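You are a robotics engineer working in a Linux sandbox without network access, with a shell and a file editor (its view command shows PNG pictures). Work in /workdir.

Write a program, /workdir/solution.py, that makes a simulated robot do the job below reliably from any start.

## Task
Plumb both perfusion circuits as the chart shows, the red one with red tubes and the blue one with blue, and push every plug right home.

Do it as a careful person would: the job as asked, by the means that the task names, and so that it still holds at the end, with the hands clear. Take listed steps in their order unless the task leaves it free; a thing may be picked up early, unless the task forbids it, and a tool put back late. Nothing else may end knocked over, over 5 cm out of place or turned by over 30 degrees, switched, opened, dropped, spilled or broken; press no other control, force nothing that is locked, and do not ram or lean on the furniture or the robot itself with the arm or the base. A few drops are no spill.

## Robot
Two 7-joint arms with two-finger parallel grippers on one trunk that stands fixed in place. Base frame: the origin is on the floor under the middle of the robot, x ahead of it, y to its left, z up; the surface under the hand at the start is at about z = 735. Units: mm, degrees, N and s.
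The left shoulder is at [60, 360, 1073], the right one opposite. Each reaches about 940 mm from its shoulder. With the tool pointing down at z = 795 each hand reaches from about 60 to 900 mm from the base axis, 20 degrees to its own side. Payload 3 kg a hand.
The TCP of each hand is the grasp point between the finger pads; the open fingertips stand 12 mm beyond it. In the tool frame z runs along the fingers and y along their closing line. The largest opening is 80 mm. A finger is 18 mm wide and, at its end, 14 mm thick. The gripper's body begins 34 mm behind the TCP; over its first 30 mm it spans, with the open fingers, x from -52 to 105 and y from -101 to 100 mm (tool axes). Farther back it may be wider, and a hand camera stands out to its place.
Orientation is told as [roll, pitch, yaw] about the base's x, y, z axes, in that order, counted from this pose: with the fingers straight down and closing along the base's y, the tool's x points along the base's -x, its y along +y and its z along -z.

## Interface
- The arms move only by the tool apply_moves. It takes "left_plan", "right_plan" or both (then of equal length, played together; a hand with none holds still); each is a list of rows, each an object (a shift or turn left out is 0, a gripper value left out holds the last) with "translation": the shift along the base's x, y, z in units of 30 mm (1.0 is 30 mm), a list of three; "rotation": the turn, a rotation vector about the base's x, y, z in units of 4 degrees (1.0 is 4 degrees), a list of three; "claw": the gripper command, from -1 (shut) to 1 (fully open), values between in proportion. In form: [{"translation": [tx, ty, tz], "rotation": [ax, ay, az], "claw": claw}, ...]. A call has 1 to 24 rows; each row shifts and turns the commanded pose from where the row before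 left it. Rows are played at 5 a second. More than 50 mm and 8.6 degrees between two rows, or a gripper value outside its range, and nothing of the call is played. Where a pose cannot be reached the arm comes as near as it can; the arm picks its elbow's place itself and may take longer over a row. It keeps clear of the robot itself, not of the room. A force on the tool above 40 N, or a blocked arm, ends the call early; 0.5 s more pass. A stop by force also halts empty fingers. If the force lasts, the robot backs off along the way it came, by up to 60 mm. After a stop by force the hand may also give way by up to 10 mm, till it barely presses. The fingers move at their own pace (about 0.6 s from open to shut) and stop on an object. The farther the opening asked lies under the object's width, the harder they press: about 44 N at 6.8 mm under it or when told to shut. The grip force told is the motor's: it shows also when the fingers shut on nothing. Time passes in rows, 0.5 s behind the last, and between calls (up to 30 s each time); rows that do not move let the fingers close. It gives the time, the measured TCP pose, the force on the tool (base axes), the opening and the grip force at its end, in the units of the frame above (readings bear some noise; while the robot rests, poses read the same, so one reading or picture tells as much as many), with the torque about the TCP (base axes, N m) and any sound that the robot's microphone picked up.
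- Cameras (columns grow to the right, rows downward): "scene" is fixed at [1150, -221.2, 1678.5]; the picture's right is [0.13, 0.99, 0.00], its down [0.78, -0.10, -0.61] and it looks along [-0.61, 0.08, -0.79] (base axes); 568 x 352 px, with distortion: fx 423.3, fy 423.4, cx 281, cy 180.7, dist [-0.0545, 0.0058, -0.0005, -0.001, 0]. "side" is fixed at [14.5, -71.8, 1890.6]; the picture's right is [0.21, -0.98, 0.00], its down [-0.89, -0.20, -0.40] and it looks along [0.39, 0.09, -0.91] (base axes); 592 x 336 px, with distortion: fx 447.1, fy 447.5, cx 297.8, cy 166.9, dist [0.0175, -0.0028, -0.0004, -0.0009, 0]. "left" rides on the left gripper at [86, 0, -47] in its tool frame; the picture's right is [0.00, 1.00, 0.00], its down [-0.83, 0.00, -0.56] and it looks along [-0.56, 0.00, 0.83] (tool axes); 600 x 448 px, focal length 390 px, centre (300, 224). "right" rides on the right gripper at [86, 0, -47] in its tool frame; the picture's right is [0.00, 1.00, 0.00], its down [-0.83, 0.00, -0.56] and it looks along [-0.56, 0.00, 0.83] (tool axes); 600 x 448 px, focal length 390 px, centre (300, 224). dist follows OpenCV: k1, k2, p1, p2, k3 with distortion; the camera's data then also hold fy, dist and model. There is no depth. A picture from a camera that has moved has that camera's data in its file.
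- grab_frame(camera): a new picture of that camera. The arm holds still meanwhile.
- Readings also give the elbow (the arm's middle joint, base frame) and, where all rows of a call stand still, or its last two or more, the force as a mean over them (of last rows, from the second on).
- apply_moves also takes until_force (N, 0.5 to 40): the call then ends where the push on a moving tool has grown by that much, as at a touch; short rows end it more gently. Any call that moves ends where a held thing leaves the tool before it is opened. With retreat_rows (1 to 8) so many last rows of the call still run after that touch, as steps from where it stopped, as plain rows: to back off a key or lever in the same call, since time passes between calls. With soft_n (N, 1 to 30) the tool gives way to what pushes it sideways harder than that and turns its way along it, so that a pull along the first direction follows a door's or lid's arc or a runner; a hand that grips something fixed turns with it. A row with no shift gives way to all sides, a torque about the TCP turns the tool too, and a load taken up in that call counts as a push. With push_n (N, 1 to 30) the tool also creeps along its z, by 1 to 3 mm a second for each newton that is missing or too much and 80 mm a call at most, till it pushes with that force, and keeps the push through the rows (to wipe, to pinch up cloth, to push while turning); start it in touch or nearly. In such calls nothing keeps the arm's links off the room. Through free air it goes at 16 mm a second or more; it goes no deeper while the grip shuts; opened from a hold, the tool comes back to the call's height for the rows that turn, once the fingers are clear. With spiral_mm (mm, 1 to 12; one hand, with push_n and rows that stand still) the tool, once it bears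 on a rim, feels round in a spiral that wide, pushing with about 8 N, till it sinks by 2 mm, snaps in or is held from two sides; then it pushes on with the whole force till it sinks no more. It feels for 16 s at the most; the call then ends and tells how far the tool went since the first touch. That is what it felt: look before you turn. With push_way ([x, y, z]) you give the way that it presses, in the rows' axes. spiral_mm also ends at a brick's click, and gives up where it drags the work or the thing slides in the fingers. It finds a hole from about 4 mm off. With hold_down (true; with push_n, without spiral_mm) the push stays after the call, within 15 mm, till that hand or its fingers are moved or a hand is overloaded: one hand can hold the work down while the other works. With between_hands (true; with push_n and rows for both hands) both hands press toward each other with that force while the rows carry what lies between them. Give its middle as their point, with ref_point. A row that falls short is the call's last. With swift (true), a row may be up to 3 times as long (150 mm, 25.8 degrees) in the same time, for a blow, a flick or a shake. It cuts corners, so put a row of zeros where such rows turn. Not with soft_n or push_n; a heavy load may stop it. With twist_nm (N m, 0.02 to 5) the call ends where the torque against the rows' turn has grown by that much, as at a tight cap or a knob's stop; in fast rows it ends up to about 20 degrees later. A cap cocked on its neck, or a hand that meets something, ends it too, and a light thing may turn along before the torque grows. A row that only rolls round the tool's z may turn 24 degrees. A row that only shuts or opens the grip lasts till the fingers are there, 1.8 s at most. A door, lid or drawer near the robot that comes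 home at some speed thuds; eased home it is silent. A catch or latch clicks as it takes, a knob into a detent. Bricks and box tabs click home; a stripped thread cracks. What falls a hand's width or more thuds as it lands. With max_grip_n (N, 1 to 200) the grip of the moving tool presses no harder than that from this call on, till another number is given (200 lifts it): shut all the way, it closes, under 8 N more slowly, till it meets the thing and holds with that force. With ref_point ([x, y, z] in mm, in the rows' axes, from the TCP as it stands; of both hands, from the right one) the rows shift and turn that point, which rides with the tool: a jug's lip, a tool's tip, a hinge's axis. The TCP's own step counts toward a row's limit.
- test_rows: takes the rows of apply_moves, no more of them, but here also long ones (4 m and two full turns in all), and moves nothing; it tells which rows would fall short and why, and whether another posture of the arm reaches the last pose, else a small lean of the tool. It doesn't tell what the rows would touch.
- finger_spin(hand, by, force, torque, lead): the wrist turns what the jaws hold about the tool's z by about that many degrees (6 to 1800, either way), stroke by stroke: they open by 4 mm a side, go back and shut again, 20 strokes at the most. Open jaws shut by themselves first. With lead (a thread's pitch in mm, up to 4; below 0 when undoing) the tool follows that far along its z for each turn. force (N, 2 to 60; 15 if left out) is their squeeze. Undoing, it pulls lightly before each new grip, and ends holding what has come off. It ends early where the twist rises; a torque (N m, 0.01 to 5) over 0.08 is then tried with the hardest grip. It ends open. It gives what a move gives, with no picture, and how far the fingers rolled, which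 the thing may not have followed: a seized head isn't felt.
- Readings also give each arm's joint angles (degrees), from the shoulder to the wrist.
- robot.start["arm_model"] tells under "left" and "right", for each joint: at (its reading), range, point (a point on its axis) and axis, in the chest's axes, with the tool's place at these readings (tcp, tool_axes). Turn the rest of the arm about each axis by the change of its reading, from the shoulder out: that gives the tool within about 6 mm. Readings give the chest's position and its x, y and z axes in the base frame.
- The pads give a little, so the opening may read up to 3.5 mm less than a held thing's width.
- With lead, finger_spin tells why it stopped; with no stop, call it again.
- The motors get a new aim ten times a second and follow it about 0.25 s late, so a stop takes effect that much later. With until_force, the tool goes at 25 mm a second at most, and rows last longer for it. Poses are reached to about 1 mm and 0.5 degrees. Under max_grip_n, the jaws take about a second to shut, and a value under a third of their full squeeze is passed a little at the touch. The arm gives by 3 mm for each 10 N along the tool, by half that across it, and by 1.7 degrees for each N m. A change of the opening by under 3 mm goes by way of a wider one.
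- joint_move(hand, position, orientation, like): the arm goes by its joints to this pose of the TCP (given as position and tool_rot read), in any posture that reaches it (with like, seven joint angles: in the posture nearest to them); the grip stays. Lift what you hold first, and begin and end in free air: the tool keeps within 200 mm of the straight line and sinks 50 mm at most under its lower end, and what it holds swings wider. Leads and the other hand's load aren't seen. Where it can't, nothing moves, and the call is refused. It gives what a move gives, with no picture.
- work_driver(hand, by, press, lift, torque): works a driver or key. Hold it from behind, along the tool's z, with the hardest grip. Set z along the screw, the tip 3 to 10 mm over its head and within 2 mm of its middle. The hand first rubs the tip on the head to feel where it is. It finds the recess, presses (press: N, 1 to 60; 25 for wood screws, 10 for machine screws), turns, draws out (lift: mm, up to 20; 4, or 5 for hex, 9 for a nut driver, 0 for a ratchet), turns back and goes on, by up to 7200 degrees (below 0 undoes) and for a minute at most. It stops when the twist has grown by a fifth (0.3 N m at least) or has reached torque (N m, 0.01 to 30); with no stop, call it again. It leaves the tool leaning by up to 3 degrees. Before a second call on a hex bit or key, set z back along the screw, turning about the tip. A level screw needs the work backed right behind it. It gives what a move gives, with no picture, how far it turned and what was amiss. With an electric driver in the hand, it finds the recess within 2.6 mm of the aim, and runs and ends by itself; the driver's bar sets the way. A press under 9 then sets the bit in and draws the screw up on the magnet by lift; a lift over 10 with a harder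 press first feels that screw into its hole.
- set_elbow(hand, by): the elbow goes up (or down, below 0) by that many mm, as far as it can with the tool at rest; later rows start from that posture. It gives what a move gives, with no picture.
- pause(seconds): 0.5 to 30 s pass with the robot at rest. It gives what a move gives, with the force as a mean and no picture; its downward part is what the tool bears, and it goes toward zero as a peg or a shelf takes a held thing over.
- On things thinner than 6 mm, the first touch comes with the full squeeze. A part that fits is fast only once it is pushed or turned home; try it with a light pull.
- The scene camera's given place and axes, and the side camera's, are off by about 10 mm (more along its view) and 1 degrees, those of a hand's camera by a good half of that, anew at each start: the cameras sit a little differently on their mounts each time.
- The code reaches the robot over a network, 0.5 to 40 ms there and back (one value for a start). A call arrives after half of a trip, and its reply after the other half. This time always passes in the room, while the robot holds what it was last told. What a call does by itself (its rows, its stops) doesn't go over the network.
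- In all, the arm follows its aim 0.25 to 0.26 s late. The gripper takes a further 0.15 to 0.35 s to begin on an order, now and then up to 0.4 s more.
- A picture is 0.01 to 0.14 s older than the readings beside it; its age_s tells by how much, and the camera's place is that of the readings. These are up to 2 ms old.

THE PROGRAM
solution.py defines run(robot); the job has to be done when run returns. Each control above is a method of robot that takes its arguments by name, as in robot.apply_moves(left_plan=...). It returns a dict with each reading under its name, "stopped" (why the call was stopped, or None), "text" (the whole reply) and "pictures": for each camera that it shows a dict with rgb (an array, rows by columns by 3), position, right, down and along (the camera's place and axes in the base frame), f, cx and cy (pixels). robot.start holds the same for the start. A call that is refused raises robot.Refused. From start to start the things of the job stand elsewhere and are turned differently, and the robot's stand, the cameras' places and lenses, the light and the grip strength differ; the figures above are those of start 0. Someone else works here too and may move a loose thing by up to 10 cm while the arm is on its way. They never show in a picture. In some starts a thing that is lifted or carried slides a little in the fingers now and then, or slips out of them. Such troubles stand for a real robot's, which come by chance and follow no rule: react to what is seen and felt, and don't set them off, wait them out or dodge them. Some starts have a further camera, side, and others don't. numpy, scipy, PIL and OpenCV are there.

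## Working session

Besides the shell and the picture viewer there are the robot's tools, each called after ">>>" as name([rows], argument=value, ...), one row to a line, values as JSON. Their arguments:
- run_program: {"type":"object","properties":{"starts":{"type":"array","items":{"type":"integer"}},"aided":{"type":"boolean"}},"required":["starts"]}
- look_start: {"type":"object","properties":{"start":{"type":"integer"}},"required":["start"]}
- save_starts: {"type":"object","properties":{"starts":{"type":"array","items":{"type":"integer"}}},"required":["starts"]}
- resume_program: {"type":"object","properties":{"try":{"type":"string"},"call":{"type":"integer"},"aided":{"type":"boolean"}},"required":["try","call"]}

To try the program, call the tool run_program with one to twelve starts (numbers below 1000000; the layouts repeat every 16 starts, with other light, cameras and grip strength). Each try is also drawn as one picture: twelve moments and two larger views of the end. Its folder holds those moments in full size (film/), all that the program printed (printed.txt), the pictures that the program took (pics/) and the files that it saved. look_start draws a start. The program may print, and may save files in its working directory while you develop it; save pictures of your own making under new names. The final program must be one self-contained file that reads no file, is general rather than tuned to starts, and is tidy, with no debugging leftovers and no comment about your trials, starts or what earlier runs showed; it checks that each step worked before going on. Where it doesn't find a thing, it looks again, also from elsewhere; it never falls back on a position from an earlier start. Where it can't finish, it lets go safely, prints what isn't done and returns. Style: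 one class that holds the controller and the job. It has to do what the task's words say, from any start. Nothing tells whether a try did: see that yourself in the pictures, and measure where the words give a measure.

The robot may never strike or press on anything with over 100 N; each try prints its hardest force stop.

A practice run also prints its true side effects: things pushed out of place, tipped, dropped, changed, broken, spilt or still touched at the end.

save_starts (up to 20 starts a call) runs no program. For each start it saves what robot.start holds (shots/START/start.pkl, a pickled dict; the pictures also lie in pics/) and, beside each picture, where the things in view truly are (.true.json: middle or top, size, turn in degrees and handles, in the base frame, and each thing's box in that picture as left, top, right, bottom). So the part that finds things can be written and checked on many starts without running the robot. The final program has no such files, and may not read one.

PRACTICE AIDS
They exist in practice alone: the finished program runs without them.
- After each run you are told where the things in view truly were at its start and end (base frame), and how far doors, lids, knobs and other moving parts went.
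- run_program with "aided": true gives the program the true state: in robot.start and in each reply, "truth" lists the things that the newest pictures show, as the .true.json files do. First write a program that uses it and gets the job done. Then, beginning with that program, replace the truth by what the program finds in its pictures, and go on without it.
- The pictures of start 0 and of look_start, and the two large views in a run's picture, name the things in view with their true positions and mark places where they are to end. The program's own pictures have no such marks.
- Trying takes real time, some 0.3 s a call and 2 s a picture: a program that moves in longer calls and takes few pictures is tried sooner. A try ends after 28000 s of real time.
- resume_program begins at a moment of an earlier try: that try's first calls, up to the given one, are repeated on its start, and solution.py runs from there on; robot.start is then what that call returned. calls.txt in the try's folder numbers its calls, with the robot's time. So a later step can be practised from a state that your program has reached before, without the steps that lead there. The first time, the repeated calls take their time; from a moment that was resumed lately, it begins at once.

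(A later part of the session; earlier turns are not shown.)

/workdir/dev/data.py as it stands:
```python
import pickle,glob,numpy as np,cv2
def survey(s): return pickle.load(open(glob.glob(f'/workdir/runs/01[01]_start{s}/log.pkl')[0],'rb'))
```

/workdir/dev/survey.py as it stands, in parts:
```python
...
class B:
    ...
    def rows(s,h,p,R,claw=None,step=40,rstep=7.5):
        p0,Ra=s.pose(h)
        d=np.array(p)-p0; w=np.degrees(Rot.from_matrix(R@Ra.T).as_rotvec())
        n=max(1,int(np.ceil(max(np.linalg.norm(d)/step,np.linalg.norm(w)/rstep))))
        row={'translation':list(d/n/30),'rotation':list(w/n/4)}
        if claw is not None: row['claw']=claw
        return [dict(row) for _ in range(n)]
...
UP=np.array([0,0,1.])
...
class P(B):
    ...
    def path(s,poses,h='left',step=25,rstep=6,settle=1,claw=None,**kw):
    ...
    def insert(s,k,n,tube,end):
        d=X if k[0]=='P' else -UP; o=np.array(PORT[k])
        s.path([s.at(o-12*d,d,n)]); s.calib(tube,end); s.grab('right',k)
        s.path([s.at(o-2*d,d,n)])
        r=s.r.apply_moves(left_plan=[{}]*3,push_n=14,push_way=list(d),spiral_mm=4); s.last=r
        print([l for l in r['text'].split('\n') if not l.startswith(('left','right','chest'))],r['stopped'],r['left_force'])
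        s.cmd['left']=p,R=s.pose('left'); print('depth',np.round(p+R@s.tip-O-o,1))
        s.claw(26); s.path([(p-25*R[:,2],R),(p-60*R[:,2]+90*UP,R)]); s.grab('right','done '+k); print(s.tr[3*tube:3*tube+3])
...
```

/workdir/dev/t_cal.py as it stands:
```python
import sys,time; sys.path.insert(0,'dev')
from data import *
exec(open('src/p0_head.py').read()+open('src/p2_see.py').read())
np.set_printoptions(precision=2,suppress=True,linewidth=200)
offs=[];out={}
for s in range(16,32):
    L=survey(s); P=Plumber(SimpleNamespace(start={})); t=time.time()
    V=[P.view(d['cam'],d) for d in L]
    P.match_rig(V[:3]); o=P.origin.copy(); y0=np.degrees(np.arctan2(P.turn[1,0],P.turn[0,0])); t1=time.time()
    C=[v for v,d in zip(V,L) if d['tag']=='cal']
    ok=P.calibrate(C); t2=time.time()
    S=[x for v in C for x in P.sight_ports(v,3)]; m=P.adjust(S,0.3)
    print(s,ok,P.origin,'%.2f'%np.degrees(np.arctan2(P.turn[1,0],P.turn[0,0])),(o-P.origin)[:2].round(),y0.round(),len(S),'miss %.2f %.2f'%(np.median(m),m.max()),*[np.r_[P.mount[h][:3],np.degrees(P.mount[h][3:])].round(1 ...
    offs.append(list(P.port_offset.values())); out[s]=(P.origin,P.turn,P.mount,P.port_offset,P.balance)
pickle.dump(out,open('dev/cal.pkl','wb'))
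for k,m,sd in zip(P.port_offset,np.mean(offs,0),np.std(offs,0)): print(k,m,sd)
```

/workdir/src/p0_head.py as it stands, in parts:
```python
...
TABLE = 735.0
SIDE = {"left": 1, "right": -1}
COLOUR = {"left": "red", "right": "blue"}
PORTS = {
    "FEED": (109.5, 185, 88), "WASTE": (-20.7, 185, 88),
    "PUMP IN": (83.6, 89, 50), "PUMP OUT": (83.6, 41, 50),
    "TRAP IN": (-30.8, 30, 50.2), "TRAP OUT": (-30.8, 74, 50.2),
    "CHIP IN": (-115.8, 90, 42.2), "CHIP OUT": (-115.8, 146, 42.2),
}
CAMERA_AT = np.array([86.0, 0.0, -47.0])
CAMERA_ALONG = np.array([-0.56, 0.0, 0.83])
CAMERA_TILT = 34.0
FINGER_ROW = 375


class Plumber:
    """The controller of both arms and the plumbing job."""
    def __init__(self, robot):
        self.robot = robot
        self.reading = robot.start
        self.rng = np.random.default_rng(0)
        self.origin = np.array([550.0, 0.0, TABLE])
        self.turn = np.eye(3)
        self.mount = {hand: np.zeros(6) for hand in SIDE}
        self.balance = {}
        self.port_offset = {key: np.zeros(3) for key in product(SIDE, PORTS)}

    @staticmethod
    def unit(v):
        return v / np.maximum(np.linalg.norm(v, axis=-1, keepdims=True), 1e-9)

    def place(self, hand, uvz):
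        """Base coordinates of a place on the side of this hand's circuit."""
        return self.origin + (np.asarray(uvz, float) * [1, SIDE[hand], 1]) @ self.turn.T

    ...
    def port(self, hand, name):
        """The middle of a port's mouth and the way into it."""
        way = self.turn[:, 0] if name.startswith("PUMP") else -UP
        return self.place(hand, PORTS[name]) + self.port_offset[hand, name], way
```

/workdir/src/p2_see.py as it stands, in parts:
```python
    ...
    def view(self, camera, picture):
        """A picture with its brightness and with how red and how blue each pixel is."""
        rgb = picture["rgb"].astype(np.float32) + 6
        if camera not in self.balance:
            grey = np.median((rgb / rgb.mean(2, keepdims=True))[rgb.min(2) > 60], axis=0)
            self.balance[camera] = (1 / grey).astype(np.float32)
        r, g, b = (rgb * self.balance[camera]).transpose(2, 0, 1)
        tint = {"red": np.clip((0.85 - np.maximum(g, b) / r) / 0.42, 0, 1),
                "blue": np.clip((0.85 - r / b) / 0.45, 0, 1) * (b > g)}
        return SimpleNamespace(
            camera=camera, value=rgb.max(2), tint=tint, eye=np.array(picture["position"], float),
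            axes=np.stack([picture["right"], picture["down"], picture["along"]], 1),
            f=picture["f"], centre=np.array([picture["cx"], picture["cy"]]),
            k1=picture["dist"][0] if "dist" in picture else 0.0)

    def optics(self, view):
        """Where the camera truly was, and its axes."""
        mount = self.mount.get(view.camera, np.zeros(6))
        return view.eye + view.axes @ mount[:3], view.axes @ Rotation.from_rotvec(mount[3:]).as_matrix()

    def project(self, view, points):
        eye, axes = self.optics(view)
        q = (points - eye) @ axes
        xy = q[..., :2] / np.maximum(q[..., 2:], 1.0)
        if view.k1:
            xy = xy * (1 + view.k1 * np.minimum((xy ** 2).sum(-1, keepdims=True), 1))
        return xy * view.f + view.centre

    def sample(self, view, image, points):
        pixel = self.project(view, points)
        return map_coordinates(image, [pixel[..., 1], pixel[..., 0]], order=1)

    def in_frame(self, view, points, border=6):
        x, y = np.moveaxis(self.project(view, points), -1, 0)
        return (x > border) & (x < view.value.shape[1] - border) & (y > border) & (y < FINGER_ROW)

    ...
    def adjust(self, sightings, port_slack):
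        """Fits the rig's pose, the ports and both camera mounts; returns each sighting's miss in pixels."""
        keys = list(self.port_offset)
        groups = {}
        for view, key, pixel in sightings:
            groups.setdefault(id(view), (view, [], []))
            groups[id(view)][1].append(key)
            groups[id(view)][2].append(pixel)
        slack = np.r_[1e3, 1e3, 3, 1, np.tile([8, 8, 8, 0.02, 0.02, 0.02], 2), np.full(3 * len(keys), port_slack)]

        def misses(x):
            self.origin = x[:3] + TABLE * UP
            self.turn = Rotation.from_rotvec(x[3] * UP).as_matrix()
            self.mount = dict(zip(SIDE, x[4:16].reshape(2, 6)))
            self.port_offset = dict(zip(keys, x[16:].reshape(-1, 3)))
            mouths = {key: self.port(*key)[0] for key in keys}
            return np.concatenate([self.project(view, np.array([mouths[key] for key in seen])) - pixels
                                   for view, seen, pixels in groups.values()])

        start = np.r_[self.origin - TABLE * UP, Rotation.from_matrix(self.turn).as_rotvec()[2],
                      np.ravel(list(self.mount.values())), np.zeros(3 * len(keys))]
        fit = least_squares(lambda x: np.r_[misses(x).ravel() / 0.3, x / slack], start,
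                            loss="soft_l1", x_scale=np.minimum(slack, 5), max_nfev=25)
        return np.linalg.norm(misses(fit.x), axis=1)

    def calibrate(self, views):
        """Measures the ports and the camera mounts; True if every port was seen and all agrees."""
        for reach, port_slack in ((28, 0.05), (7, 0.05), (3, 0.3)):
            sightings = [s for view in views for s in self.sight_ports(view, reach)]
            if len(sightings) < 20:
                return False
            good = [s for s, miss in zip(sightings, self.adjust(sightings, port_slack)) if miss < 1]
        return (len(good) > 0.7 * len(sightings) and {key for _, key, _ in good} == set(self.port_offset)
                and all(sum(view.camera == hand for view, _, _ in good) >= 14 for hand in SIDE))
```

```bash
cd /workdir; python3 - <<'EOF'
import re
p='src/p0_head.py'; t=open(p).read()
t=t.replace("""        self.turn = np.eye(3)
""","""        self.turn = np.eye(3)
        self.size = 1.0
""")
t=t.replace("""        return self.place(hand, PORTS[name]) + self""","""        return self.place(hand, self.size * np.array(PORTS[name])) + self""")
t=t.replace("""FINGER_ROW = 375
""","""FINGER_ROW = 375
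BODY_RADIUS, BODY_HALF, TIP_AHEAD = 6.7, 11.0, 19.0
""")
open(p,'w').write(t)
p='src/p2_see.py'; t=open(p).read()
t=t.replace("slack = np.r_[1e3, 1e3, 3, 1, np.tile([8, 8, 8, 0.02, 0.02, 0.02], 2), np.full(3 * len(keys), port_slack)]",
"slack = np.r_[1e3, 1e3, 1, 1, 0.01, np.tile([8, 8, 15, 0.02, 0.02, 0.02], 2), [port_slack] * 3 * len(keys)]")
t=t.replace("""            self.mount = dict(zip(SIDE, x[4:16].reshape(2, 6)))
            self.port_offset = dict(zip(keys, x[16:].reshape(-1, 3)))""","""            self.size = 1 + x[4]
            self.mount = dict(zip(SIDE, x[5:17].reshape(2, 6)))
            self.port_offset = dict(zip(keys, x[17:].reshape(-1, 3)))""")
t=t.replace("as_rotvec()[2],\n","as_rotvec()[2], self.size - 1,\n")
t=t.replace("(3, 0.3))","(3, 0.15))")
open(p,'w').write(t)
EOF
cat > src/p3_plug.py <<'EOF'
    # ------------------------------------------------------------------ plugs in pictures

    @staticmethod
    def plug_probes():
        """Rows of (along, across, round the end, step outward, weight); colour is due where weight > 0."""
        probes = []
        for step, inside in product((0.8, 2.4), (1, -1)):
            for side in (1, -1):
                probes += [(t, side * (BODY_RADIUS - inside * step), 0, 0, inside) for t in (-9, -5, 0, 5, 9)]
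                probes.append((-BODY_HALF, side * 5.0, -4.4, inside * step, 1.5 * inside))
            probes += [(BODY_HALF, a, np.sqrt(BODY_RADIUS ** 2 - a * a), -inside * step, 1.5 * inside)
                       for a in (-4.2, 0, 4.2)]
        probes += [(-14, 0, 0, 0, -3), (-16, 0, 0, 0, -3), (-21, 0, 0, 0, 3), (-24, 0, 0, 0, 3)]
        return np.array(probes)

    def plug_likeness(self, view, colour, centres, axes):
        """How well plugs with these body centres and axes match the picture, from -1 to 1."""
        along, across, rim, step, weight = self.probes.T[:, :, None]
        ray = self.unit(centres - self.optics(view)[0])
        side = self.unit(np.cross(ray, axes))
        ahead = np.cross(side, ray)
        round_end = np.cross(side, axes)
        round_end *= np.sign((round_end * ahead).sum(1, keepdims=True))
        points = (centres[:, None] + along * axes[:, None] + across * side[:, None]
                  + rim * round_end[:, None] + step * ahead[:, None])
        tint = self.sample(view, view.tint[colour], points)
        return (2 * tint - 1) @ weight[:, 0] / np.abs(weight).sum()

    def climb(self, score, start, spread, rounds=9):
        """Maximises a batched score by sampling ever closer round the best guesses."""
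        mean, scatter = np.array(start, float), np.diag(spread)
        for _ in range(rounds):
            tries = mean + self.rng.normal(size=(240, len(scatter))) @ scatter
            tries[0] = mean
            best = tries[np.argsort(score(tries))[-24:]]
            scatter = (best - mean) / np.sqrt(len(best))
            mean = best.mean(0)
        return mean

    def fit_plug(self, views, colour, centre, axis=None):
        """The plug that best fits the pictures near this guess, or None if under two of them show the place."""
        views = [view for view in views if self.in_frame(view, centre, 18)]
        if len(views) < 2:
            return None

        def score(x):
            return sum(self.plug_likeness(view, colour, x[:, :3], self.unit(x[:, 3:])) for view in views)

        if axis is None:
            axes = self.unit(self.rng.normal(size=(900, 3)))
            axes = axes[axes[:, 2] < 0.6]
            axis = axes[np.argmax(score(np.c_[np.tile(centre, (len(axes), 1)), axes]))]
        x = self.climb(score, np.r_[centre, axis], [2, 2, 2.5, 0.2, 0.2, 0.2])
        centre, axis = x[:3], self.unit(x[3:])
        fits = [self.plug_likeness(view, colour, centre[None], axis[None])[0] for view in views]
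        return SimpleNamespace(centre=centre, axis=axis, tip=centre + TIP_AHEAD * axis,
                               fit=sorted(fits)[-2], last_fit=fits[-1])

    def find_plugs(self, views, colour):
        """All plugs of this colour that show in at least two of the pictures."""
        thickness = []
        for view in views:
            mask = cv2.morphologyEx((view.tint[colour] > 0.5).astype(np.uint8), cv2.MORPH_CLOSE, np.ones((2, 2)))
            thickness.append(cv2.GaussianBlur(cv2.distanceTransform(mask, cv2.DIST_L2, 5), (0, 0), 1.5))

        def bodylike(view, depth_map, points):
            radius = self.sample(view, depth_map, points) * ((points - view.eye) @ view.axes[:, 2]) / view.f
            return np.clip(1 - np.abs(radius - 6.3) / 4.5, 0, 1)

        seeds = []
        heights = TABLE + np.arange(3, 110, 1.5)
        for view, depth_map in zip(views, thickness):
            eye, axes = self.optics(view)
            peaks = (depth_map >= maximum_filter(depth_map, 9)) & (depth_map > 2.5)
            for y, x in np.argwhere(peaks[:FINGER_ROW]):
                ray = axes @ np.r_[([x, y] - view.centre) / view.f, 1]
                if ray[2] > -0.2:
                    continue
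                points = eye + ((heights - eye[2]) / ray[2])[:, None] * ray
                likeness = np.sort([bodylike(*pair, points) for pair in zip(views, thickness)], axis=0)
                merit = likeness.sum(0) * (likeness[-2] > 0.45) * (self.rig_distance(points) > 2)
                tops = (merit > 0) & (merit >= maximum_filter(merit, 13))
                seeds += zip(merit[tops], points[tops])
        plugs, tried = [], []
        for _, point in sorted(seeds, key=lambda seed: -seed[0]):
            if len(tried) >= 60 or any(np.linalg.norm(point - other) < 6 for other in tried):
                continue
            tried.append(point)
            plug = self.fit_plug(views, colour, point)
            if plug and plug.fit > 0.42 and plug.centre[2] > TABLE + 2:
                plugs.append(plug)
                tried.append(plug.centre)
        plugs.sort(key=lambda plug: -plug.fit)
        return [plug for i, plug in enumerate(plugs)
                if all(np.linalg.norm(plug.centre - other.centre) > 11 for other in plugs[:i])]

    def rig_distance(self, points):
        """Signed distance to the table, the rig's plate and the parts on it."""
        u, v, z = np.moveaxis((points - self.origin) @ self.turn, -1, 0)
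        v = np.abs(v)

        def solid(outside, top):
            above = z - top
            return np.hypot(np.maximum(outside, 0), np.maximum(above, 0)) + np.minimum(np.maximum(outside, above), 0)

        distance = z
        for u0, u1, v0, v1, top in BLOCKS:
            distance = np.minimum(distance, solid(np.max([u0 - u, u - u1, v0 - v, v - v1], axis=0), top))
        for u0, v0, radius, top in DRUMS:
            distance = np.minimum(distance, solid(np.hypot(u - u0, v - v0) - radius, top))
        return distance

EOF
python3 - <<'EOF'
p='/workdir/src/p0_head.py'; t=open(p).read()
t=t.replace("""CAMERA_AT =""","""BLOCKS = [(-155, 157, -222, 222, 8), (-140, -92, 73, 163, 21), (-128, -103, 81, 156, 42),
          (-50, -16, 15, 90, 50), (83.6, 148, 19, 112, 78)]
DRUMS = [(109.5, 185, 20, 88), (-20.7, 185, 20, 88), (109.5, 185, 25, 65), (-20.7, 185, 25, 65), (122, 65, 24, 89)]
CAMERA_AT =""",1)
t=t.replace("""        self.balance = {}
""","""        self.balance = {}
        self.probes = self.plug_probes()
""")
open(p,'w').write(t)
EOF
sed -i "s#open('src/p2_see.py').read())#open('src/p2_see.py').read()+open('src/p3_plug.py').read())#; s/P.adjust(S,0.3)/P.adjust(S,0.15)/; s/P.port_offset,P.balance)/P.port_offset,P.balance,P.size)/; s/len(S),'miss/'%.4f'%P.size,len(S),'miss/" dev/t_cal.py; python3 dev/t_cal.py | cut -c1-150
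cat > dev/t_plug.py <<'EOF'
import sys,time; sys.path.insert(0,'dev')
from data import *
exec(''.join(open(f'src/{f}.py').read() for f in('p0_head','p2_see','p3_plug')))
np.set_printoptions(precision=1,suppress=True,linewidth=200)
cal=pickle.load(open('dev/cal.pkl','rb')); E=[]; ims=[]
for s in range(16,32):
    L=survey(s); P=Plumber(SimpleNamespace(start={})); P.origin,P.turn,P.mount,P.port_offset,P.balance,P.size=cal[s]
    for h in SIDE:
        D=[d for d in L if d['tag']=='tubes' and d['cam']==h]; V=[P.view(h,d) for d in D]; t=time.time()
        pl=P.find_plugs(V,COLOUR[h]); t=time.time()-t
        T=[x for x in D[1]['truth'] if x['name']==COLOUR[h]+' plug']; err=[]
        for x in T:
            p=min(pl,key=lambda p:np.linalg.norm(p.tip-15*p.axis-x['centre'])); e=p.tip-15*p.axis-x['centre']
            ye=(np.degrees(np.arctan2(p.axis[1],p.axis[0]))-x['yaw'])%180-90
            if np.linalg.norm(e)<8: E.append([e@p.axis,np.cross(e,p.axis)[2],e[2],ye,np.degrees(np.arccos(abs(p.axis[2])))-x['tilt']])
            else: err.append(x['centre'])
        print(s,h,len(pl),'%.1fs'%t,np.array([p.fit for p in pl])*10,'MISSED' if err else '',err or '')
        if len(pl)!=8 or err:
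            im=D[1]['rgb'].copy()
            for p in pl:
                a,b=P.project(V[1],np.array([p.centre,p.tip+10*p.axis])).astype(int); cv2.arrowedLine(im,a,b,(0,255,0),1); cv2.putText(im,'%.2f'%p.fit,a+8,0,.4,(255,255,0))
            cv2.putText(im,f'{s}',(4,14),0,.5,(255,255,0)); ims.append(im)
E=np.array(E); print(E.mean(0),E.std(0),np.abs(E).max(0))
ims=(ims+[np.zeros((448,600,3),np.uint8)]*6)[:6]; cv2.imwrite('v/m.png',np.vstack([np.hstack(ims[:3]),np.hstack(ims[3:])])[...,::-1])
EOF
python3 dev/t_plug.py
```

```text
16 True [ 525.91 -100.49  735.35] -0.09 [7. 2.] 0.0 1.0030 79 miss 0.25 0.94 [-2.2 -2.9 -1.6  0.8  0.1 -0.2] [-7.2  6.6 -7.2 -0.4  0.2  0.1] 2.6 4.6
17 True [626.38 -50.51 735.24] 0.08 [-6. -8.] 0.0 1.0050 76 miss 0.28 0.83 [ 5.1 -2.2 -7.3 -0.7  0.8 -0.3] [  0.8   0.2 -20.9  -0.    0.7  -0.7] 2.7 4
18 True [476.75 -49.95 734.49] 0.40 [ 5. -3.] -1.0 0.9982 77 miss 0.53 1.93 [-3.9 -5.1  4.  -0.3  0.4 -0.1] [ 0.8 -2.3  1.5  0.3 -0.3 -0.7] 2.5 5.5
19 True [526.11  50.2  735.17] 0.19 [-2.  8.] 0.0 1.0000 78 miss 0.30 1.06 [-2.4  2.6  8.5 -0.1 -0.4 -0.3] [ 2.4 -6.8 -9.5  0.  -0.3 -0.4] 2.9 4.8
20 True [575.69 -50.64 735.31] -0.18 [ 2. -8.] 0.0 1.0021 76 miss 0.18 0.63 [2.9 3.7 9.2 0.4 0.4 0.3] [  4.3  -3.7 -17.2  -0.4   0.1   0.2] 2.5 6.2
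21 True [ 526.03 -100.8   734.79] -0.25 [-5.  3.] 0.0 1.0050 73 miss 0.18 1.18 [ 5.3 -2.   3.6 -0.   0.2  0.1] [-2.1  5.2  1.8  0.1  0.   0.7] 2.7 4.3
22 False [ 475.45 -149.19  734.93] 0.12 [-5.  9.] 0.0 0.9961 70 miss 0.18 0.98 [ 6.2  1.   3.4  0.4 -0.3 -0.2] [-1.8  0.8 12.2  0.4 -0.2 -0.3] 2.5 4.5
23 True [525.01 -99.8  735.64] -0.12 [5. 2.] 1.0 0.9952 78 miss 0.22 0.77 [-4.7  2.8 -4.7  0.2  0.3  0.8] [ 1.6 -6.2 -3.1  0.1  0.   0.8] 2.9 4.3
24 True [576.78 -50.34 734.53] 0.13 [-2. -6.] 0.0 1.0047 76 miss 0.24 1.02 [-0.4 -2.  11.1 -0.1  0.1  0. ] [-4.  -2.  -0.2 -0.   0.1 -0. ] 2.5 3.6
25 True [625.25 -99.68 735.46] 0.13 [ 4. -4.] 0.0 0.9949 79 miss 0.17 0.62 [-3.3 -2.9  1.1  0.   0.1  0. ] [  2.5  -0.4 -10.1   0.5   0.4  -0.3] 3.1 3
26 False [576.17  -0.14 734.64] 0.03 [-1.  7.] 0.0 1.0048 76 miss 0.23 0.78 [-4.3 -0.1 -1.4  0.2 -0.4  0.5] [-2.8  2.7  3.1  0.1  0.6 -0.6] 2.4 4.0
27 True [ 475.99 -149.27  735.43] 0.04 [-6.  0.] 0.0 0.9971 78 miss 0.16 0.67 [-0.9  2.5  0.9 -0.6  0.2  0.1] [ 0.1  1.8  5.2  0.1 -0.  -0.3] 2.5 4.3
28 True [624.87 -50.47 735.17] -0.32 [-5. -6.] 1.0 0.9970 78 miss 0.23 0.82 [-0.6  3.   4.3 -0.1  0.4  0.2] [-2.2  0.5 -7.4  0.   0.5  0.9] 2.5 4.3
29 True [576.28 -50.22 734.82] 0.05 [-13.  12.] 0.0 1.0047 73 miss 0.23 1.01 [-2.1 -1.5  1.9 -1.1 -0.7  0. ] [-1.1  2.6 10.3 -0.4 -0.2  0.2] 2.5 5.2
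30 True [525.44 -50.34 735.11] -0.18 [-1.  3.] 1.0 0.9977 80 miss 0.31 1.10 [-6.2  4.4  5.6  0.2  0.1  0.6] [-0.6 -0.5 -3.2 -0.2  0.3  0.1] 3.0 5.3
31 True [ 526.33 -149.7   734.68] 0.25 [-2.  1.] 0.0 1.0015 79 miss 0.16 1.35 [-1.4  1.8  2.6  0.2 -0.4 -0. ] [-2.6  9.2  1.3  0.3  0.8  0. ] 2.6 3.9
('left', 'FEED') [-0.01  0.06  0.03] [0.03 0.04 0.05]
('left', 'WASTE') [-0.09 -0.    0.07] [0.07 0.04 0.14]
('left', 'PUMP IN') [ 0.05 -0.03 -0.04] [0.03 0.02 0.05]
('left', 'PUMP OUT') [ 0.02 -0.03  0.  ] [0.02 0.03 0.03]
('left', 'TRAP IN') [-0.01 -0.02 -0.04] [0.02 0.04 0.04]
('left', 'TRAP OUT') [-0.01 -0.   -0.04] [0.02 0.04 0.05]
('left', 'CHIP IN') [ 0.04 -0.    0.01] [0.03 0.02 0.06]
('left', 'CHIP OUT') [ 0.   -0.02  0.  ] [0.03 0.04 0.06]
('right', 'FEED') [-0.04 -0.04 -0.01] [0.02 0.04 0.04]
('right', 'WASTE') [-0.07  0.02  0.08] [0.1  0.07 0.12]
('right', 'PUMP IN') [ 0.03  0.01 -0.01] [0.03 0.03 0.04]
('right', 'PUMP OUT') [ 0.01  0.02 -0.01] [0.02 0.03 0.03]
('right', 'TRAP IN') [-0.    0.01 -0.  ] [0.03 0.04 0.03]
('right', 'TRAP OUT') [-0.01  0.01  0.02] [0.03 0.03 0.05]
('right', 'CHIP IN') [0.03 0.   0.  ] [0.03 0.02 0.07]
('right', 'CHIP OUT') [ 0.03  0.01 -0.01] [0.02 0.03 0.06]
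16 left 8 2.6s [8.8 8.5 8.4 8.1 6.4 6.  5.6 5.1] MISSED [[353.0, 398.0, 741.0]]
16 right 8 2.4s [8.  7.4 7.2 6.9 6.3 6.  5.4 4.3]  
17 left 9 4.0s [8.3 8.1 7.5 7.4 6.9 6.  5.8 5.4 4.6]  
17 right 7 1.8s [7.6 7.5 7.4 7.  6.2 5.7 4.3]  
18 left 10 3.2s [8.5 8.5 7.8 7.7 7.3 7.1 6.6 5.3 4.9 4.5]  
18 right 8 3.0s [8.5 8.2 8.  7.5 7.3 6.9 6.5 5.8]  
19 left 12 4.0s [8.7 8.6 8.4 8.3 8.  7.8 7.8 7.7 5.7 4.4 4.4 4.3]  
19 right 7 2.4s [8.1 7.6 6.6 6.3 5.6 5.5 5.4] MISSED [[681.0, -223.0, 741.0]]
20 left 8 3.7s [9.3 8.7 8.6 8.6 7.9 6.2 5.8 4.4] MISSED [[770.0, 165.0, 741.0]]
20 right 8 2.5s [7.6 7.4 7.4 6.5 6.2 6.2 5.9 5.6]  
21 left 10 3.9s [8.7 8.5 8.1 8.  7.7 6.1 6.  6.  4.3 4.2]  
21 right 8 2.4s [8.7 7.8 7.7 7.6 7.2 7.1 6.7 5.9]  
22 left 10 3.4s [8.9 8.7 8.4 8.2 7.6 6.6 6.3 5.3 4.5 4.4]  
22 right 7 3.3s [8.4 8.4 8.2 7.6 7.4 7.3 7.1]  
23 left 10 2.9s [8.9 8.5 8.5 8.3 7.7 6.1 5.4 4.3 4.3 4.2] MISSED [[617.0, 198.0, 745.0], [377.0, 401.0, 741.0]]
23 right 7 2.4s [8.4 8.4 7.8 7.7 7.5 6.6 6. ] MISSED [[757.0, -349.0, 741.0]]
24 left 10 2.6s [7.7 7.7 7.6 7.5 7.1 6.  5.6 5.2 4.4 4.4]  
24 right 8 2.1s [7.5 7.4 7.1 6.7 6.5 6.4 5.8 5.7]  
25 left 9 3.0s [8.1 8.1 7.7 7.6 7.1 6.8 6.7 6.2 4.3] MISSED [[827.0, 212.0, 741.0]]
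25 right 9 2.3s [7.2 7.1 6.8 6.1 5.9 5.1 5.  4.7 4.6] MISSED [[842.0, -413.0, 741.0]]
26 left 10 2.7s [8.1 7.9 7.7 7.7 6.2 5.9 5.9 5.3 4.5 4.4] MISSED [[743.0, 355.0, 741.0], [666.0, 364.0, 741.0]]
26 right 8 2.8s [7.8 7.6 7.4 7.4 6.2 5.9 5.4 4.4]  
27 left 12 3.7s [9.2 9.  8.9 8.8 8.6 7.4 6.3 4.5 4.5 4.4 4.3 4.2] MISSED [[340.0, 356.0, 741.0]]
27 right 8 2.4s [8.1 7.6 7.6 7.5 6.6 5.9 5.9 5.8]  
28 left 10 2.8s [8.7 8.7 7.8 7.8 7.6 7.6 7.1 4.4 4.3 4.3] MISSED [[815.0, 182.0, 741.0]]
28 right 8 2.3s [7.7 7.1 7.  6.7 6.  5.2 5.  4.9]  
29 left 11 4.4s [8.4 8.3 8.2 7.9 7.6 6.9 6.1 5.5 4.6 4.5 4.3]  
29 right 8 3.7s [8.1 7.7 7.7 6.8 6.7 6.5 5.8 5.5]  
30 left 8 3.3s [8.5 8.1 7.2 6.1 5.6 5.4 4.7 4.3] MISSED [[768.0, 219.0, 741.0]]
30 right 8 2.2s [7.9 7.4 7.3 7.  6.7 6.2 5.6 4.9]  
31 left 11 3.3s [9.  8.2 8.  7.8 7.8 7.8 7.2 6.5 6.2 4.6 4.4] MISSED [[681.0, 79.0, 741.0]]
31 right 8 2.5s [8.4 7.3 6.9 6.8 6.5 6.4 6.2 6.1]  
[  1.1  -0.1  -0.1  -3.3 -10. ] [ 2.3  0.6  1.7 14.5 16.9] [ 7.9  2.   5.8 82.6 68.5]
```

View /workdir/v/m.png

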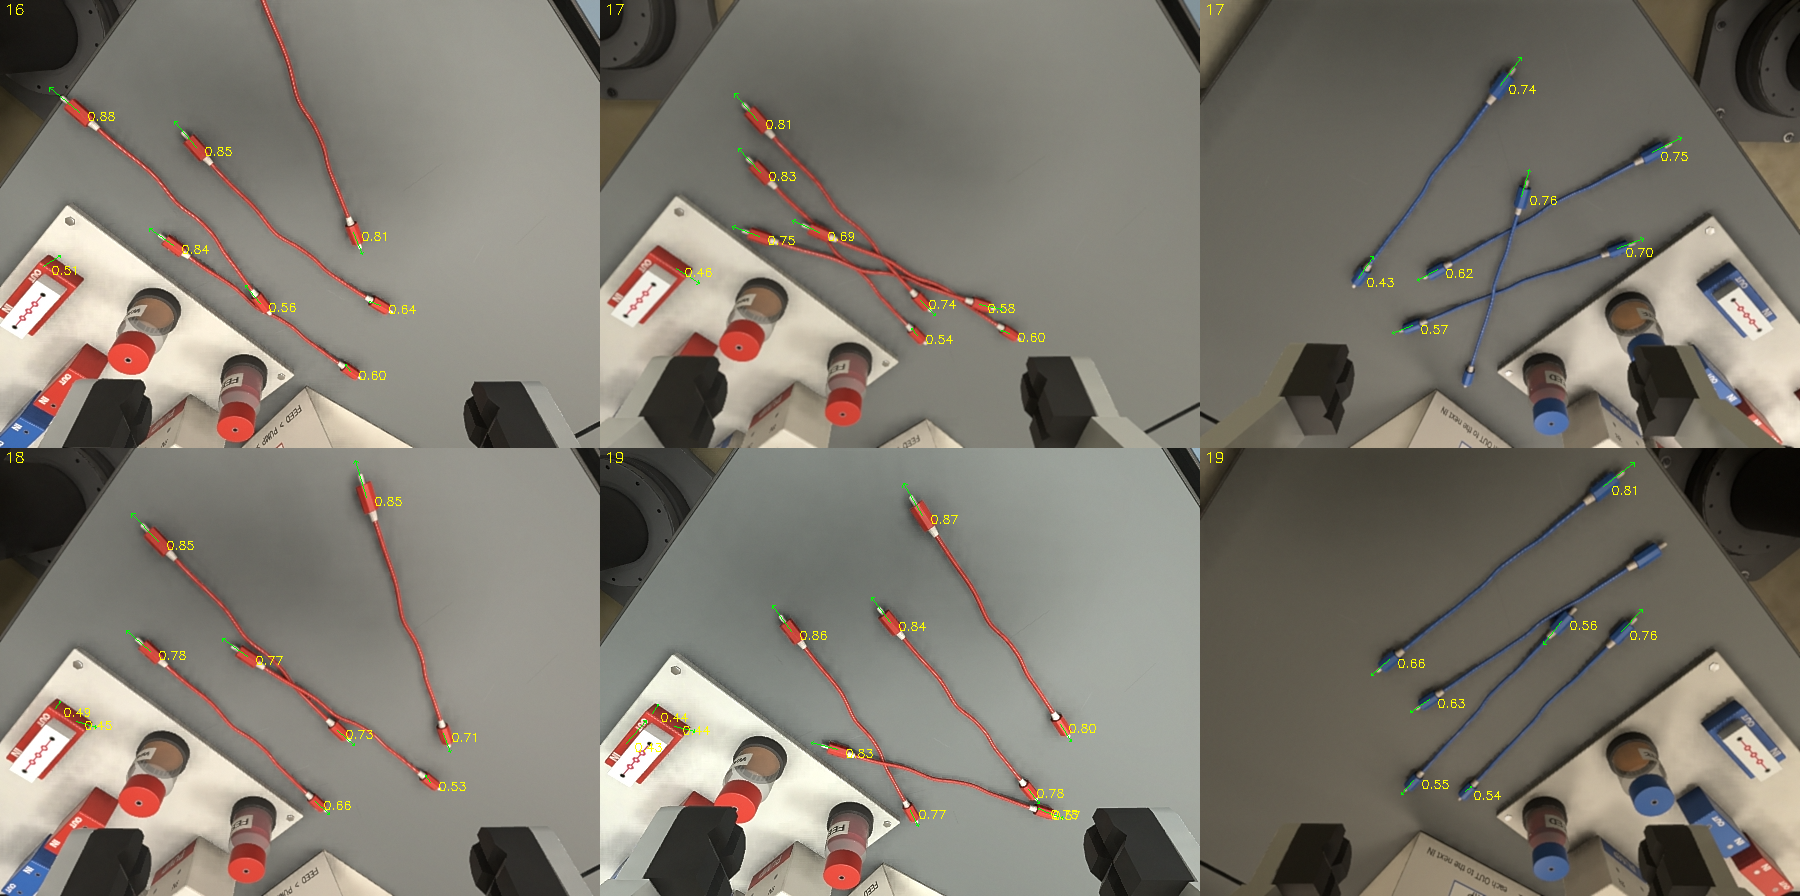

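```bash
cd /workdir; cat > dev/t_zoom.py <<'EOF'
import sys,time; sys.path.insert(0,'dev')
from data import *
exec(''.join(open(f'src/{f}.py').read() for f in('p0_head','p2_see','p3_plug')))
cal=pickle.load(open('dev/cal.pkl','rb')); rows=[]
for s,h,k in((19,'left',5),(16,'left',5),(19,'right',0),(17,'right',1)):
    L=survey(s); P=Plumber(SimpleNamespace(start={})); P.origin,P.turn,P.mount,P.port_offset,P.balance,P.size=cal[s]
    D=[d for d in L if d['tag']=='tubes' and d['cam']==h]; V=[P.view(h,d) for d in D]
    T=[x for x in D[1]['truth'] if x['name']==COLOUR[h]+' plug'][k]; row=[]
    for v,d in zip(V,D):
        x,y=P.project(v,np.array(T['centre']))
        a=cv2.getRectSubPix(d['rgb'],(48,48),(round(x),round(y))); b=cv2.getRectSubPix((v.tint[COLOUR[h]]*255).astype(np.uint8),(48,48),(round(x),round(y)))
        row+=[cv2.resize(i,None,fx=5,fy=5,interpolation=cv2.INTER_NEAREST) for i in(a,np.dstack([b]*3))]
    rows.append(np.hstack(row))
cv2.imwrite('v/m.png',np.vstack(rows)[...,::-1])
EOF
python3 dev/t_zoom.py; python3 - <<'EOF'
import pickle,cv2,numpy as np
L=pickle.load(open('/workdir/runs/008_start0/log.pkl','rb')); M=pickle.load(open('/workdir/runs/007_start0/log.pkl','rb'))
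ims=[d['rgb'][290:448,240:366] for d in(L[7],L[8],L[18],M[1],M[3],M[9],M[11])]
cv2.imwrite('/workdir/v/a.png',cv2.resize(np.hstack(ims),None,fx=2,fy=2,interpolation=cv2.INTER_CUBIC)[...,::-1])
EOF
```

```text
(no output)
```

View /workdir/v/m.png

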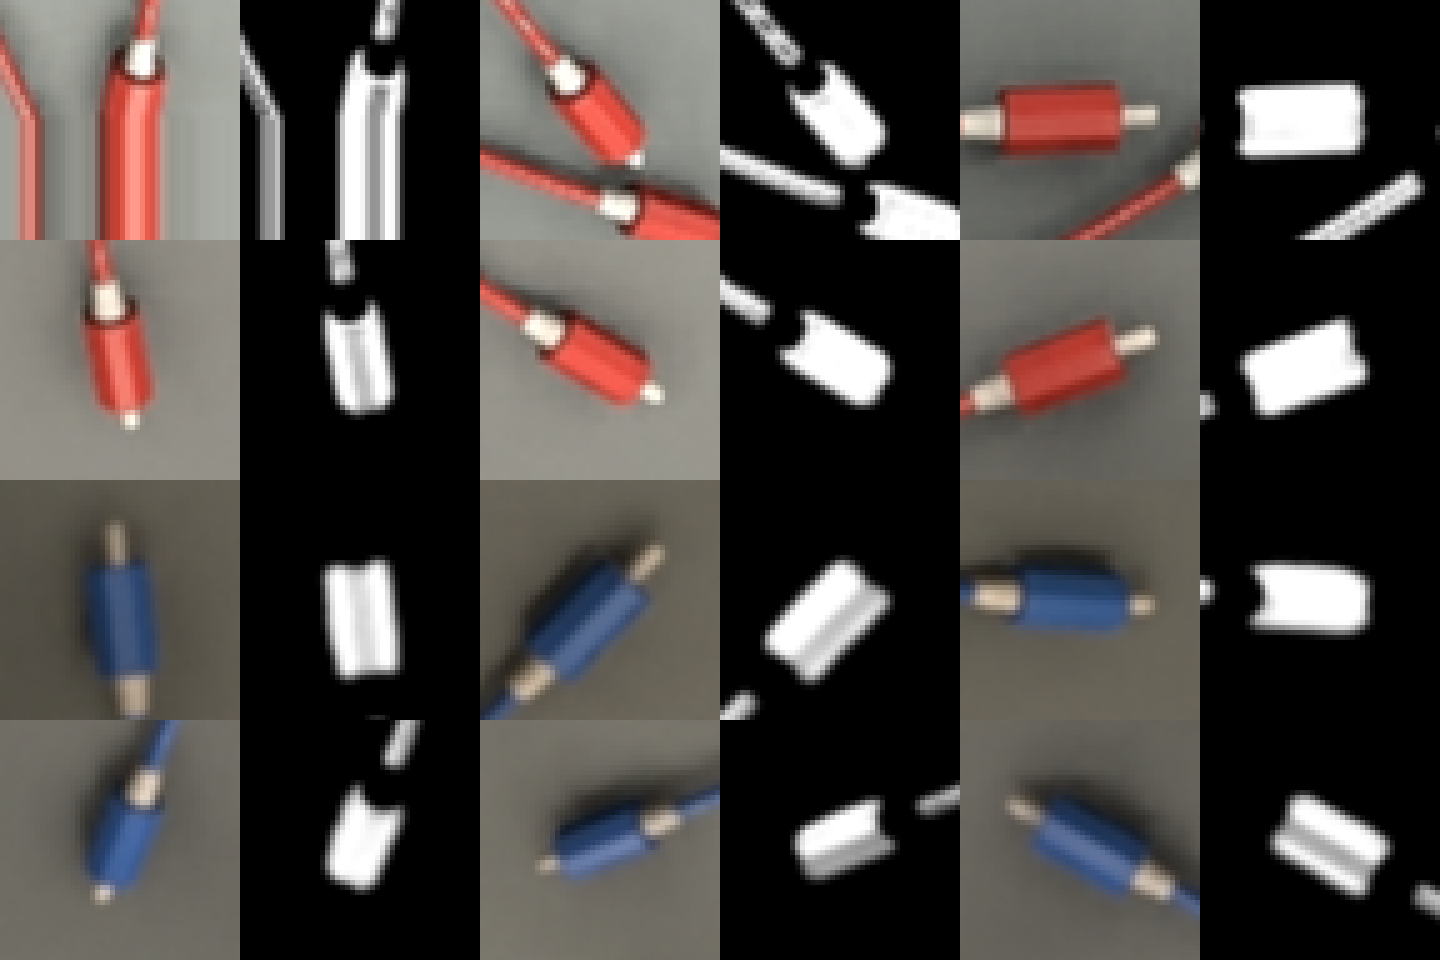

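View /workdir/v/a.png

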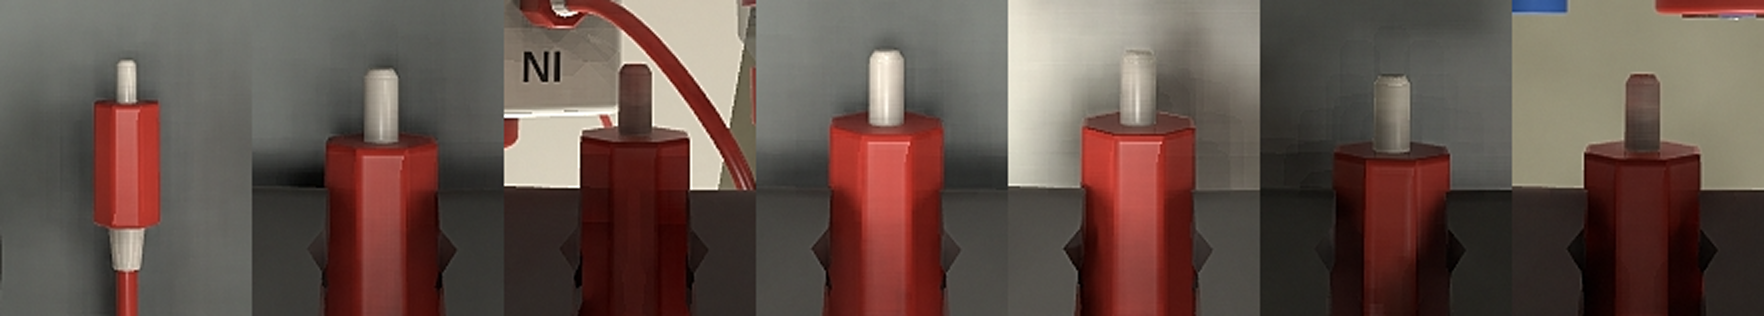

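```bash
cd /workdir; python3 - <<'EOF'
p='src/p3_plug.py'; t=open(p).read()
a=t.index('    @staticmethod\n    def plug_probes'); b=t.index('    def find_plugs')
t=t[:a]+'''    @staticmethod
    def plug_probes():
        """Pairs of points just inside and outside the coloured outline of a plug.

        Each row: along the axis, across it, round an end's rim as seen from behind and from ahead,
        a step toward the tip in the picture, and a weight that is positive where colour is due.
        """
        probes = []
        for step, inside in product((0.7, 2.2), (1, -1)):
            for side in (1, -1):
                probes += [(t, side * (BODY_RADIUS - inside * step), 0, 0, 0, inside) for t in (-9, -5, 0, 5, 9)]
                probes.append((BODY_HALF, side * 4.4, 4.8, 4.0, -inside * step, 1.5 * inside))
                probes.append((-BODY_HALF, side * 4.8, -1.0, -4.4, inside * step, inside))
                probes.append((-23, side * (2.0 - inside * step), 0, 0, 0, inside))
            probes.append((BODY_HALF, 0, 6.5, -2.0, -inside * step, 1.5 * inside))
            probes.append((-BODY_HALF, 0, 3.5, -6.5, inside * step, 3 * inside))
            probes.append((-19, 0, 2.0, -2.5, -inside * step, 3 * inside))
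        return np.array(probes)

    def plug_likeness(self, view, colour, centres, axes):
        """How well plugs with these body centres and axes match the picture, from -1 to 1."""
        along, across, rim_behind, rim_ahead, step, weight = self.probes.T[:, :, None]
        ray = self.unit(centres - self.optics(view)[0])
        side = self.unit(np.cross(ray, axes))
        from_behind = (ray * axes).sum(1)[:, None, None] > 0
        rim = np.where(from_behind, rim_behind, -rim_ahead)
        points = (centres[:, None] + along * axes[:, None] + across * side[:, None]
                  + rim * np.cross(side, axes)[:, None] + step * np.cross(side, ray)[:, None])
        tint = self.sample(view, view.tint[colour], points)
        return (2 * tint - 1) @ weight[:, 0] / np.abs(weight).sum()

    def climb(self, score, start, spread, rounds=10):
        """Maximises a batched score by sampling ever closer round the best guesses."""
        mean, scatter = np.array(start, float), np.diag(spread)
        for _ in range(rounds):
            tries = mean + self.rng.normal(size=(160, len(scatter))) @ scatter
            tries[0] = mean
            best = tries[np.argsort(score(tries))[-20:]]
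            scatter = (best - mean) / np.sqrt(len(best))
            mean = best.mean(0)
        return mean

    def fit_plug(self, views, colour, centre, axis=None):
        """The plug that best fits the pictures near this guess, or None if under two of them show the place."""
        views = [view for view in views if self.in_frame(view, centre, 18)]
        if len(views) < 2:
            return None

        def score(x):
            centres, axes = x[:, :3], self.unit(x[:, 3:])
            sunk = np.maximum(TABLE + 1 - (centres[:, 2] - TIP_AHEAD * np.abs(axes[:, 2])), 0)
            return np.mean([self.plug_likeness(view, colour, centres, axes) for view in views], 0) - 0.03 * sunk

        if axis is None:
            axes = self.unit(self.rng.normal(size=(1500, 3)) * [1, 1, 0.5] - 0.2 * UP)
            tries = np.c_[centre + axes * self.rng.normal(0, 2.5, (len(axes), 1)), axes]
            tries = tries[np.argsort(-score(tries))]
            starts = [tries[0], tries[np.argmax(tries[:, 3:] @ tries[0, 3:] < 0.3)]]
        else:
            starts = [np.r_[centre, axis]]
        found = np.array([self.climb(score, x, [2, 2, 2, 0.2, 0.2, 0.3], 6) for x in starts])
        x = found[np.argmax(score(found))]
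        x = self.climb(score, np.r_[x[:3], self.unit(x[3:])], [0.7, 0.7, 1, 0.08, 0.08, 0.15], 8)
        centre, axis = x[:3], self.unit(x[3:])
        fits = [self.plug_likeness(view, colour, centre[None], axis[None])[0] for view in views]
        return SimpleNamespace(centre=centre, axis=axis, tip=centre + TIP_AHEAD * axis,
                               fit=sorted(fits)[-2], last_fit=fits[-1])

'''+t[b:]
t=t.replace("(self.rig_distance(points) > 2)","(self.rig_distance(points) > 3.5)").replace("plug.centre[2] > TABLE + 2:","self.rig_distance(plug.centre) > 3.5:")
open(p,'w').write(t)
p='src/p2_see.py'; t=open(p).read()
t=t.replace("/ 0.42, 0, 1)","/ 0.38, 0, 1)").replace("/ 0.45, 0, 1)","/ 0.35, 0, 1)")
open(p,'w').write(t)
EOF
python3 - <<'EOF'
import numpy as np
ray=np.array([.6,0,-.8]); ax=np.array([1.,0,0]); side=np.cross(ray,ax); side/=np.linalg.norm(side)
print(np.cross(side,ax),np.cross(side,ray))
EOF
python3 dev/t_plug.py
```

```text
[-0.  0.  1.] [0.8 0.  0.6]
16 left 7 6.4s [8.5 8.4 8.4 8.3 8.1 7.7 6.6] MISSED [[353.0, 398.0, 741.0]]
16 right 8 3.6s [7.9 7.5 7.3 7.3 6.9 6.6 6.3 5.5]  
17 left 8 5.7s [7.9 7.7 7.6 7.5 6.9 6.7 6.7 5.6]  
17 right 7 4.4s [7.7 7.6 7.6 7.5 7.3 6.8 6.7]  
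18 left 8 5.7s [8.  7.9 7.5 7.4 7.3 7.3 7.1 6.9]  
18 right 5 4.7s [8.4 8.  8.  7.9 7.6] MISSED [[387.0, -318.0, 742.0]]
19 left 9 5.4s [8.4 8.3 8.3 8.2 8.2 8.1 7.9 7.7 4.9]  
19 right 8 2.7s [8.2 8.  7.7 7.4 7.1 6.4 6.4 6.3]  
20 left 7 4.9s [9.1 8.7 8.7 8.6 8.5 8.4 7.7] MISSED [[770.0, 165.0, 741.0]]
20 right 9 3.2s [7.7 7.5 7.4 7.3 7.3 7.  6.8 5.8 5. ]  
21 left 8 4.9s [8.4 8.2 7.9 7.8 7.7 7.7 7.6 7.6]  
21 right 8 3.8s [8.8 8.6 8.1 8.  8.  7.9 7.7 5.9]  
22 left 8 4.8s [8.4 8.3 8.1 8.  7.9 7.6 7.  6.8]  
22 right 7 4.5s [8.8 8.7 8.6 8.5 8.3 7.9 7.8]  
23 left 7 3.9s [8.5 8.4 8.3 8.3 7.8 7.7 7.4] MISSED [[377.0, 401.0, 741.0]]
23 right 7 3.5s [8.4 8.2 8.1 8.  8.  7.7 6.4] MISSED [[757.0, -349.0, 741.0]]
24 left 8 3.2s [7.4 7.3 7.2 7.1 7.1 7.1 6.8 6.6]  
24 right 8 3.1s [7.8 7.6 7.6 7.4 7.3 6.9 6.7 6.2]  
25 left 8 4.2s [7.8 7.6 7.5 7.5 7.3 7.2 7.1 7. ]  
25 right 8 3.1s [7.6 7.2 7.  6.9 6.8 6.  5.7 5.4]  
26 left 8 3.6s [7.9 7.7 7.5 7.4 7.2 7.2 6.7 6.5]  
26 right 9 3.7s [8.  7.8 7.7 7.7 7.4 7.2 6.5 5.  4.5]  
27 left 8 4.5s [8.7 8.6 8.6 8.5 8.4 8.2 7.1 4.3] MISSED [[340.0, 356.0, 741.0]]
27 right 8 3.8s [8.  7.9 7.9 7.7 7.2 7.1 7.  7. ]  
28 left 7 3.6s [8.2 8.2 7.9 7.7 7.5 7.5 7.1] MISSED [[815.0, 182.0, 741.0]]
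28 right 8 2.6s [7.7 7.2 6.9 6.8 6.8 5.7 5.6 5.5]  
29 left 9 4.9s [8.2 8.2 8.1 7.6 7.5 7.5 7.2 7.1 4.4]  
29 right 8 4.6s [8.3 8.  7.9 7.7 7.7 7.3 7.3 7. ]  
30 left 7 4.8s [8.2 7.7 7.7 7.7 7.7 7.4 6. ] MISSED [[768.0, 219.0, 741.0]]
30 right 8 2.7s [7.9 7.8 7.6 7.5 7.2 7.2 7.1 7. ]  
31 left 9 4.3s [8.5 8.1 8.  8.  7.9 7.7 7.4 7.3 5.9]  
31 right 8 3.2s [8.3 7.8 7.7 7.7 7.4 7.4 7.2 7.2]  
[ 0.1 -0.1 -0.1  0.1 -1.5] [0.9 0.6 1.1 1.3 1.3] [7.3 1.9 3.2 6.3 7.5]
```

```bash
cd /workdir; cat > dev/t_chart.py <<'EOF'
import sys,time; sys.path.insert(0,'dev')
from data import *
exec(''.join(open(f'src/{f}.py').read() for f in('p0_head','p2_see','p3_plug')))
np.set_printoptions(precision=1,suppress=True,linewidth=200)
cal=pickle.load(open('dev/cal.pkl','rb'))
for s in range(16,32):
    L=survey(s); P=Plumber(SimpleNamespace(start={})); P.origin,P.turn,P.mount,P.port_offset,P.balance,P.size=cal[s]
    V=[P.view(d['cam'],d) for d in L if d['tag']=='chart']
    M=[cv2.GaussianBlur(v.tint['red']-v.tint['blue'],(0,0),1.5) for v in V]
    def plane(x,a,b):
        c,sn=np.cos(x[1]),np.sin(x[1]); e1=np.array([-sn,c,0]); e2=np.array([c*np.sin(x[2]),sn*np.sin(x[2]),np.cos(x[2])])
        return P.origin+[x[0],0,0]+a[...,None]*e1+b[...,None]*e2
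    a,b=np.meshgrid(np.arange(-380,380,4.),np.arange(70,300,4.))
    def sc(x): Q=plane(x,a,b); return (P.sample(V[0],M[0],Q)*P.sample(V[1],M[1],Q)).sum()
    x=max(product(range(170,320,8),np.radians(range(-16,17,4)),np.radians([15,20,25,30])),key=sc)
    from scipy.optimize import minimize
    x=minimize(lambda x:-sc(x),x,method='Nelder-Mead',options=dict(initial_simplex=np.array(x)+np.r_[np.zeros((1,3)),np.diag([5,.03,.03])])).x
    Q=plane(x,a,b); w=P.sample(V[0],M[0],Q)*P.sample(V[1],M[1],Q)>.1
    lo,hi=np.percentile(a[w],[.5,99.5]); mid=(lo+hi)/2
    C=plane(x,np.array([mid-215,mid+215]),np.zeros(2))-P.origin
    print(s,'u0 %.0f yaw %.0f lean %.0f'%(x[0],*np.degrees(x[1:])),'span %.0f top %.0f'%(hi-lo,b[w].max()),C[:,:2].round())
    if s==21:
        a2,b2=np.meshgrid(np.arange(300,-300,-1.)+mid,np.arange(400,-30,-1.)); cv2.imwrite('v/a.png',P.sample(V[0],V[0].value,plane(x,a2,b2)).clip(0,255))
EOF
python3 dev/t_chart.py | tr -d '\n' | sed 's/\]\]/]]\n/g'
```

```text
16 u0 205 yaw 8 lean 30 span 312 top 238 [[ 234. -209.] [ 174.  217.]]
17 u0 251 yaw -4 lean 31 span 309 top 238 [[ 233. -252.] [ 264.  177.]]
18 u0 227 yaw 0 lean 30 span 316 top 238 [[ 228. -229.] [ 225.  201.]]
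19 u0 213 yaw 8 lean 29 span 316 top 234 [[ 253. -274.] [ 192.  151.]]
20 u0 205 yaw -0 lean 30 span 312 top 234 [[ 205. -247.] [ 205.  183.]]
21 u0 207 yaw -1 lean 29 span 328 top 266 [[ 203. -323.] [ 208.  107.]]
22 u0 197 yaw 3 lean 29 span 326 top 266 [[ 206. -143.] [ 181.  287.]]
23 u0 258 yaw 1 lean 30 span 312 top 238 [[ 265. -343.] [ 256.   87.]]
24 u0 211 yaw 2 lean 31 span 316 top 238 [[ 218. -201.] [ 204.  229.]]
25 u0 255 yaw -8 lean 30 span 306 top 234 [[ 222. -241.] [ 281.  185.]]
26 u0 205 yaw -14 lean 30 span 308 top 238 [[ 177. -114.] [ 280.  304.]]
27 u0 264 yaw -3 lean 31 span 312 top 238 [[ 255. -167.] [ 280.  263.]]
28 u0 256 yaw 3 lean 31 span 309 top 238 [[ 268. -273.] [ 248.  156.]]
29 u0 191 yaw 5 lean 31 span 308 top 238 [[ 218. -328.] [ 182.  101.]]
30 u0 223 yaw -9 lean 31 span 312 top 238 [[ 178. -279.] [ 246.  145.]]
31 u0 212 yaw -14 lean 30 span 312 top 238 [[190. -88.] [296. 328.]][ WARN:0@36.537] global loadsave.cpp:1063 imwrite_ Unsupported depth image for selected encoder is fallbacked to CV_8U.
```

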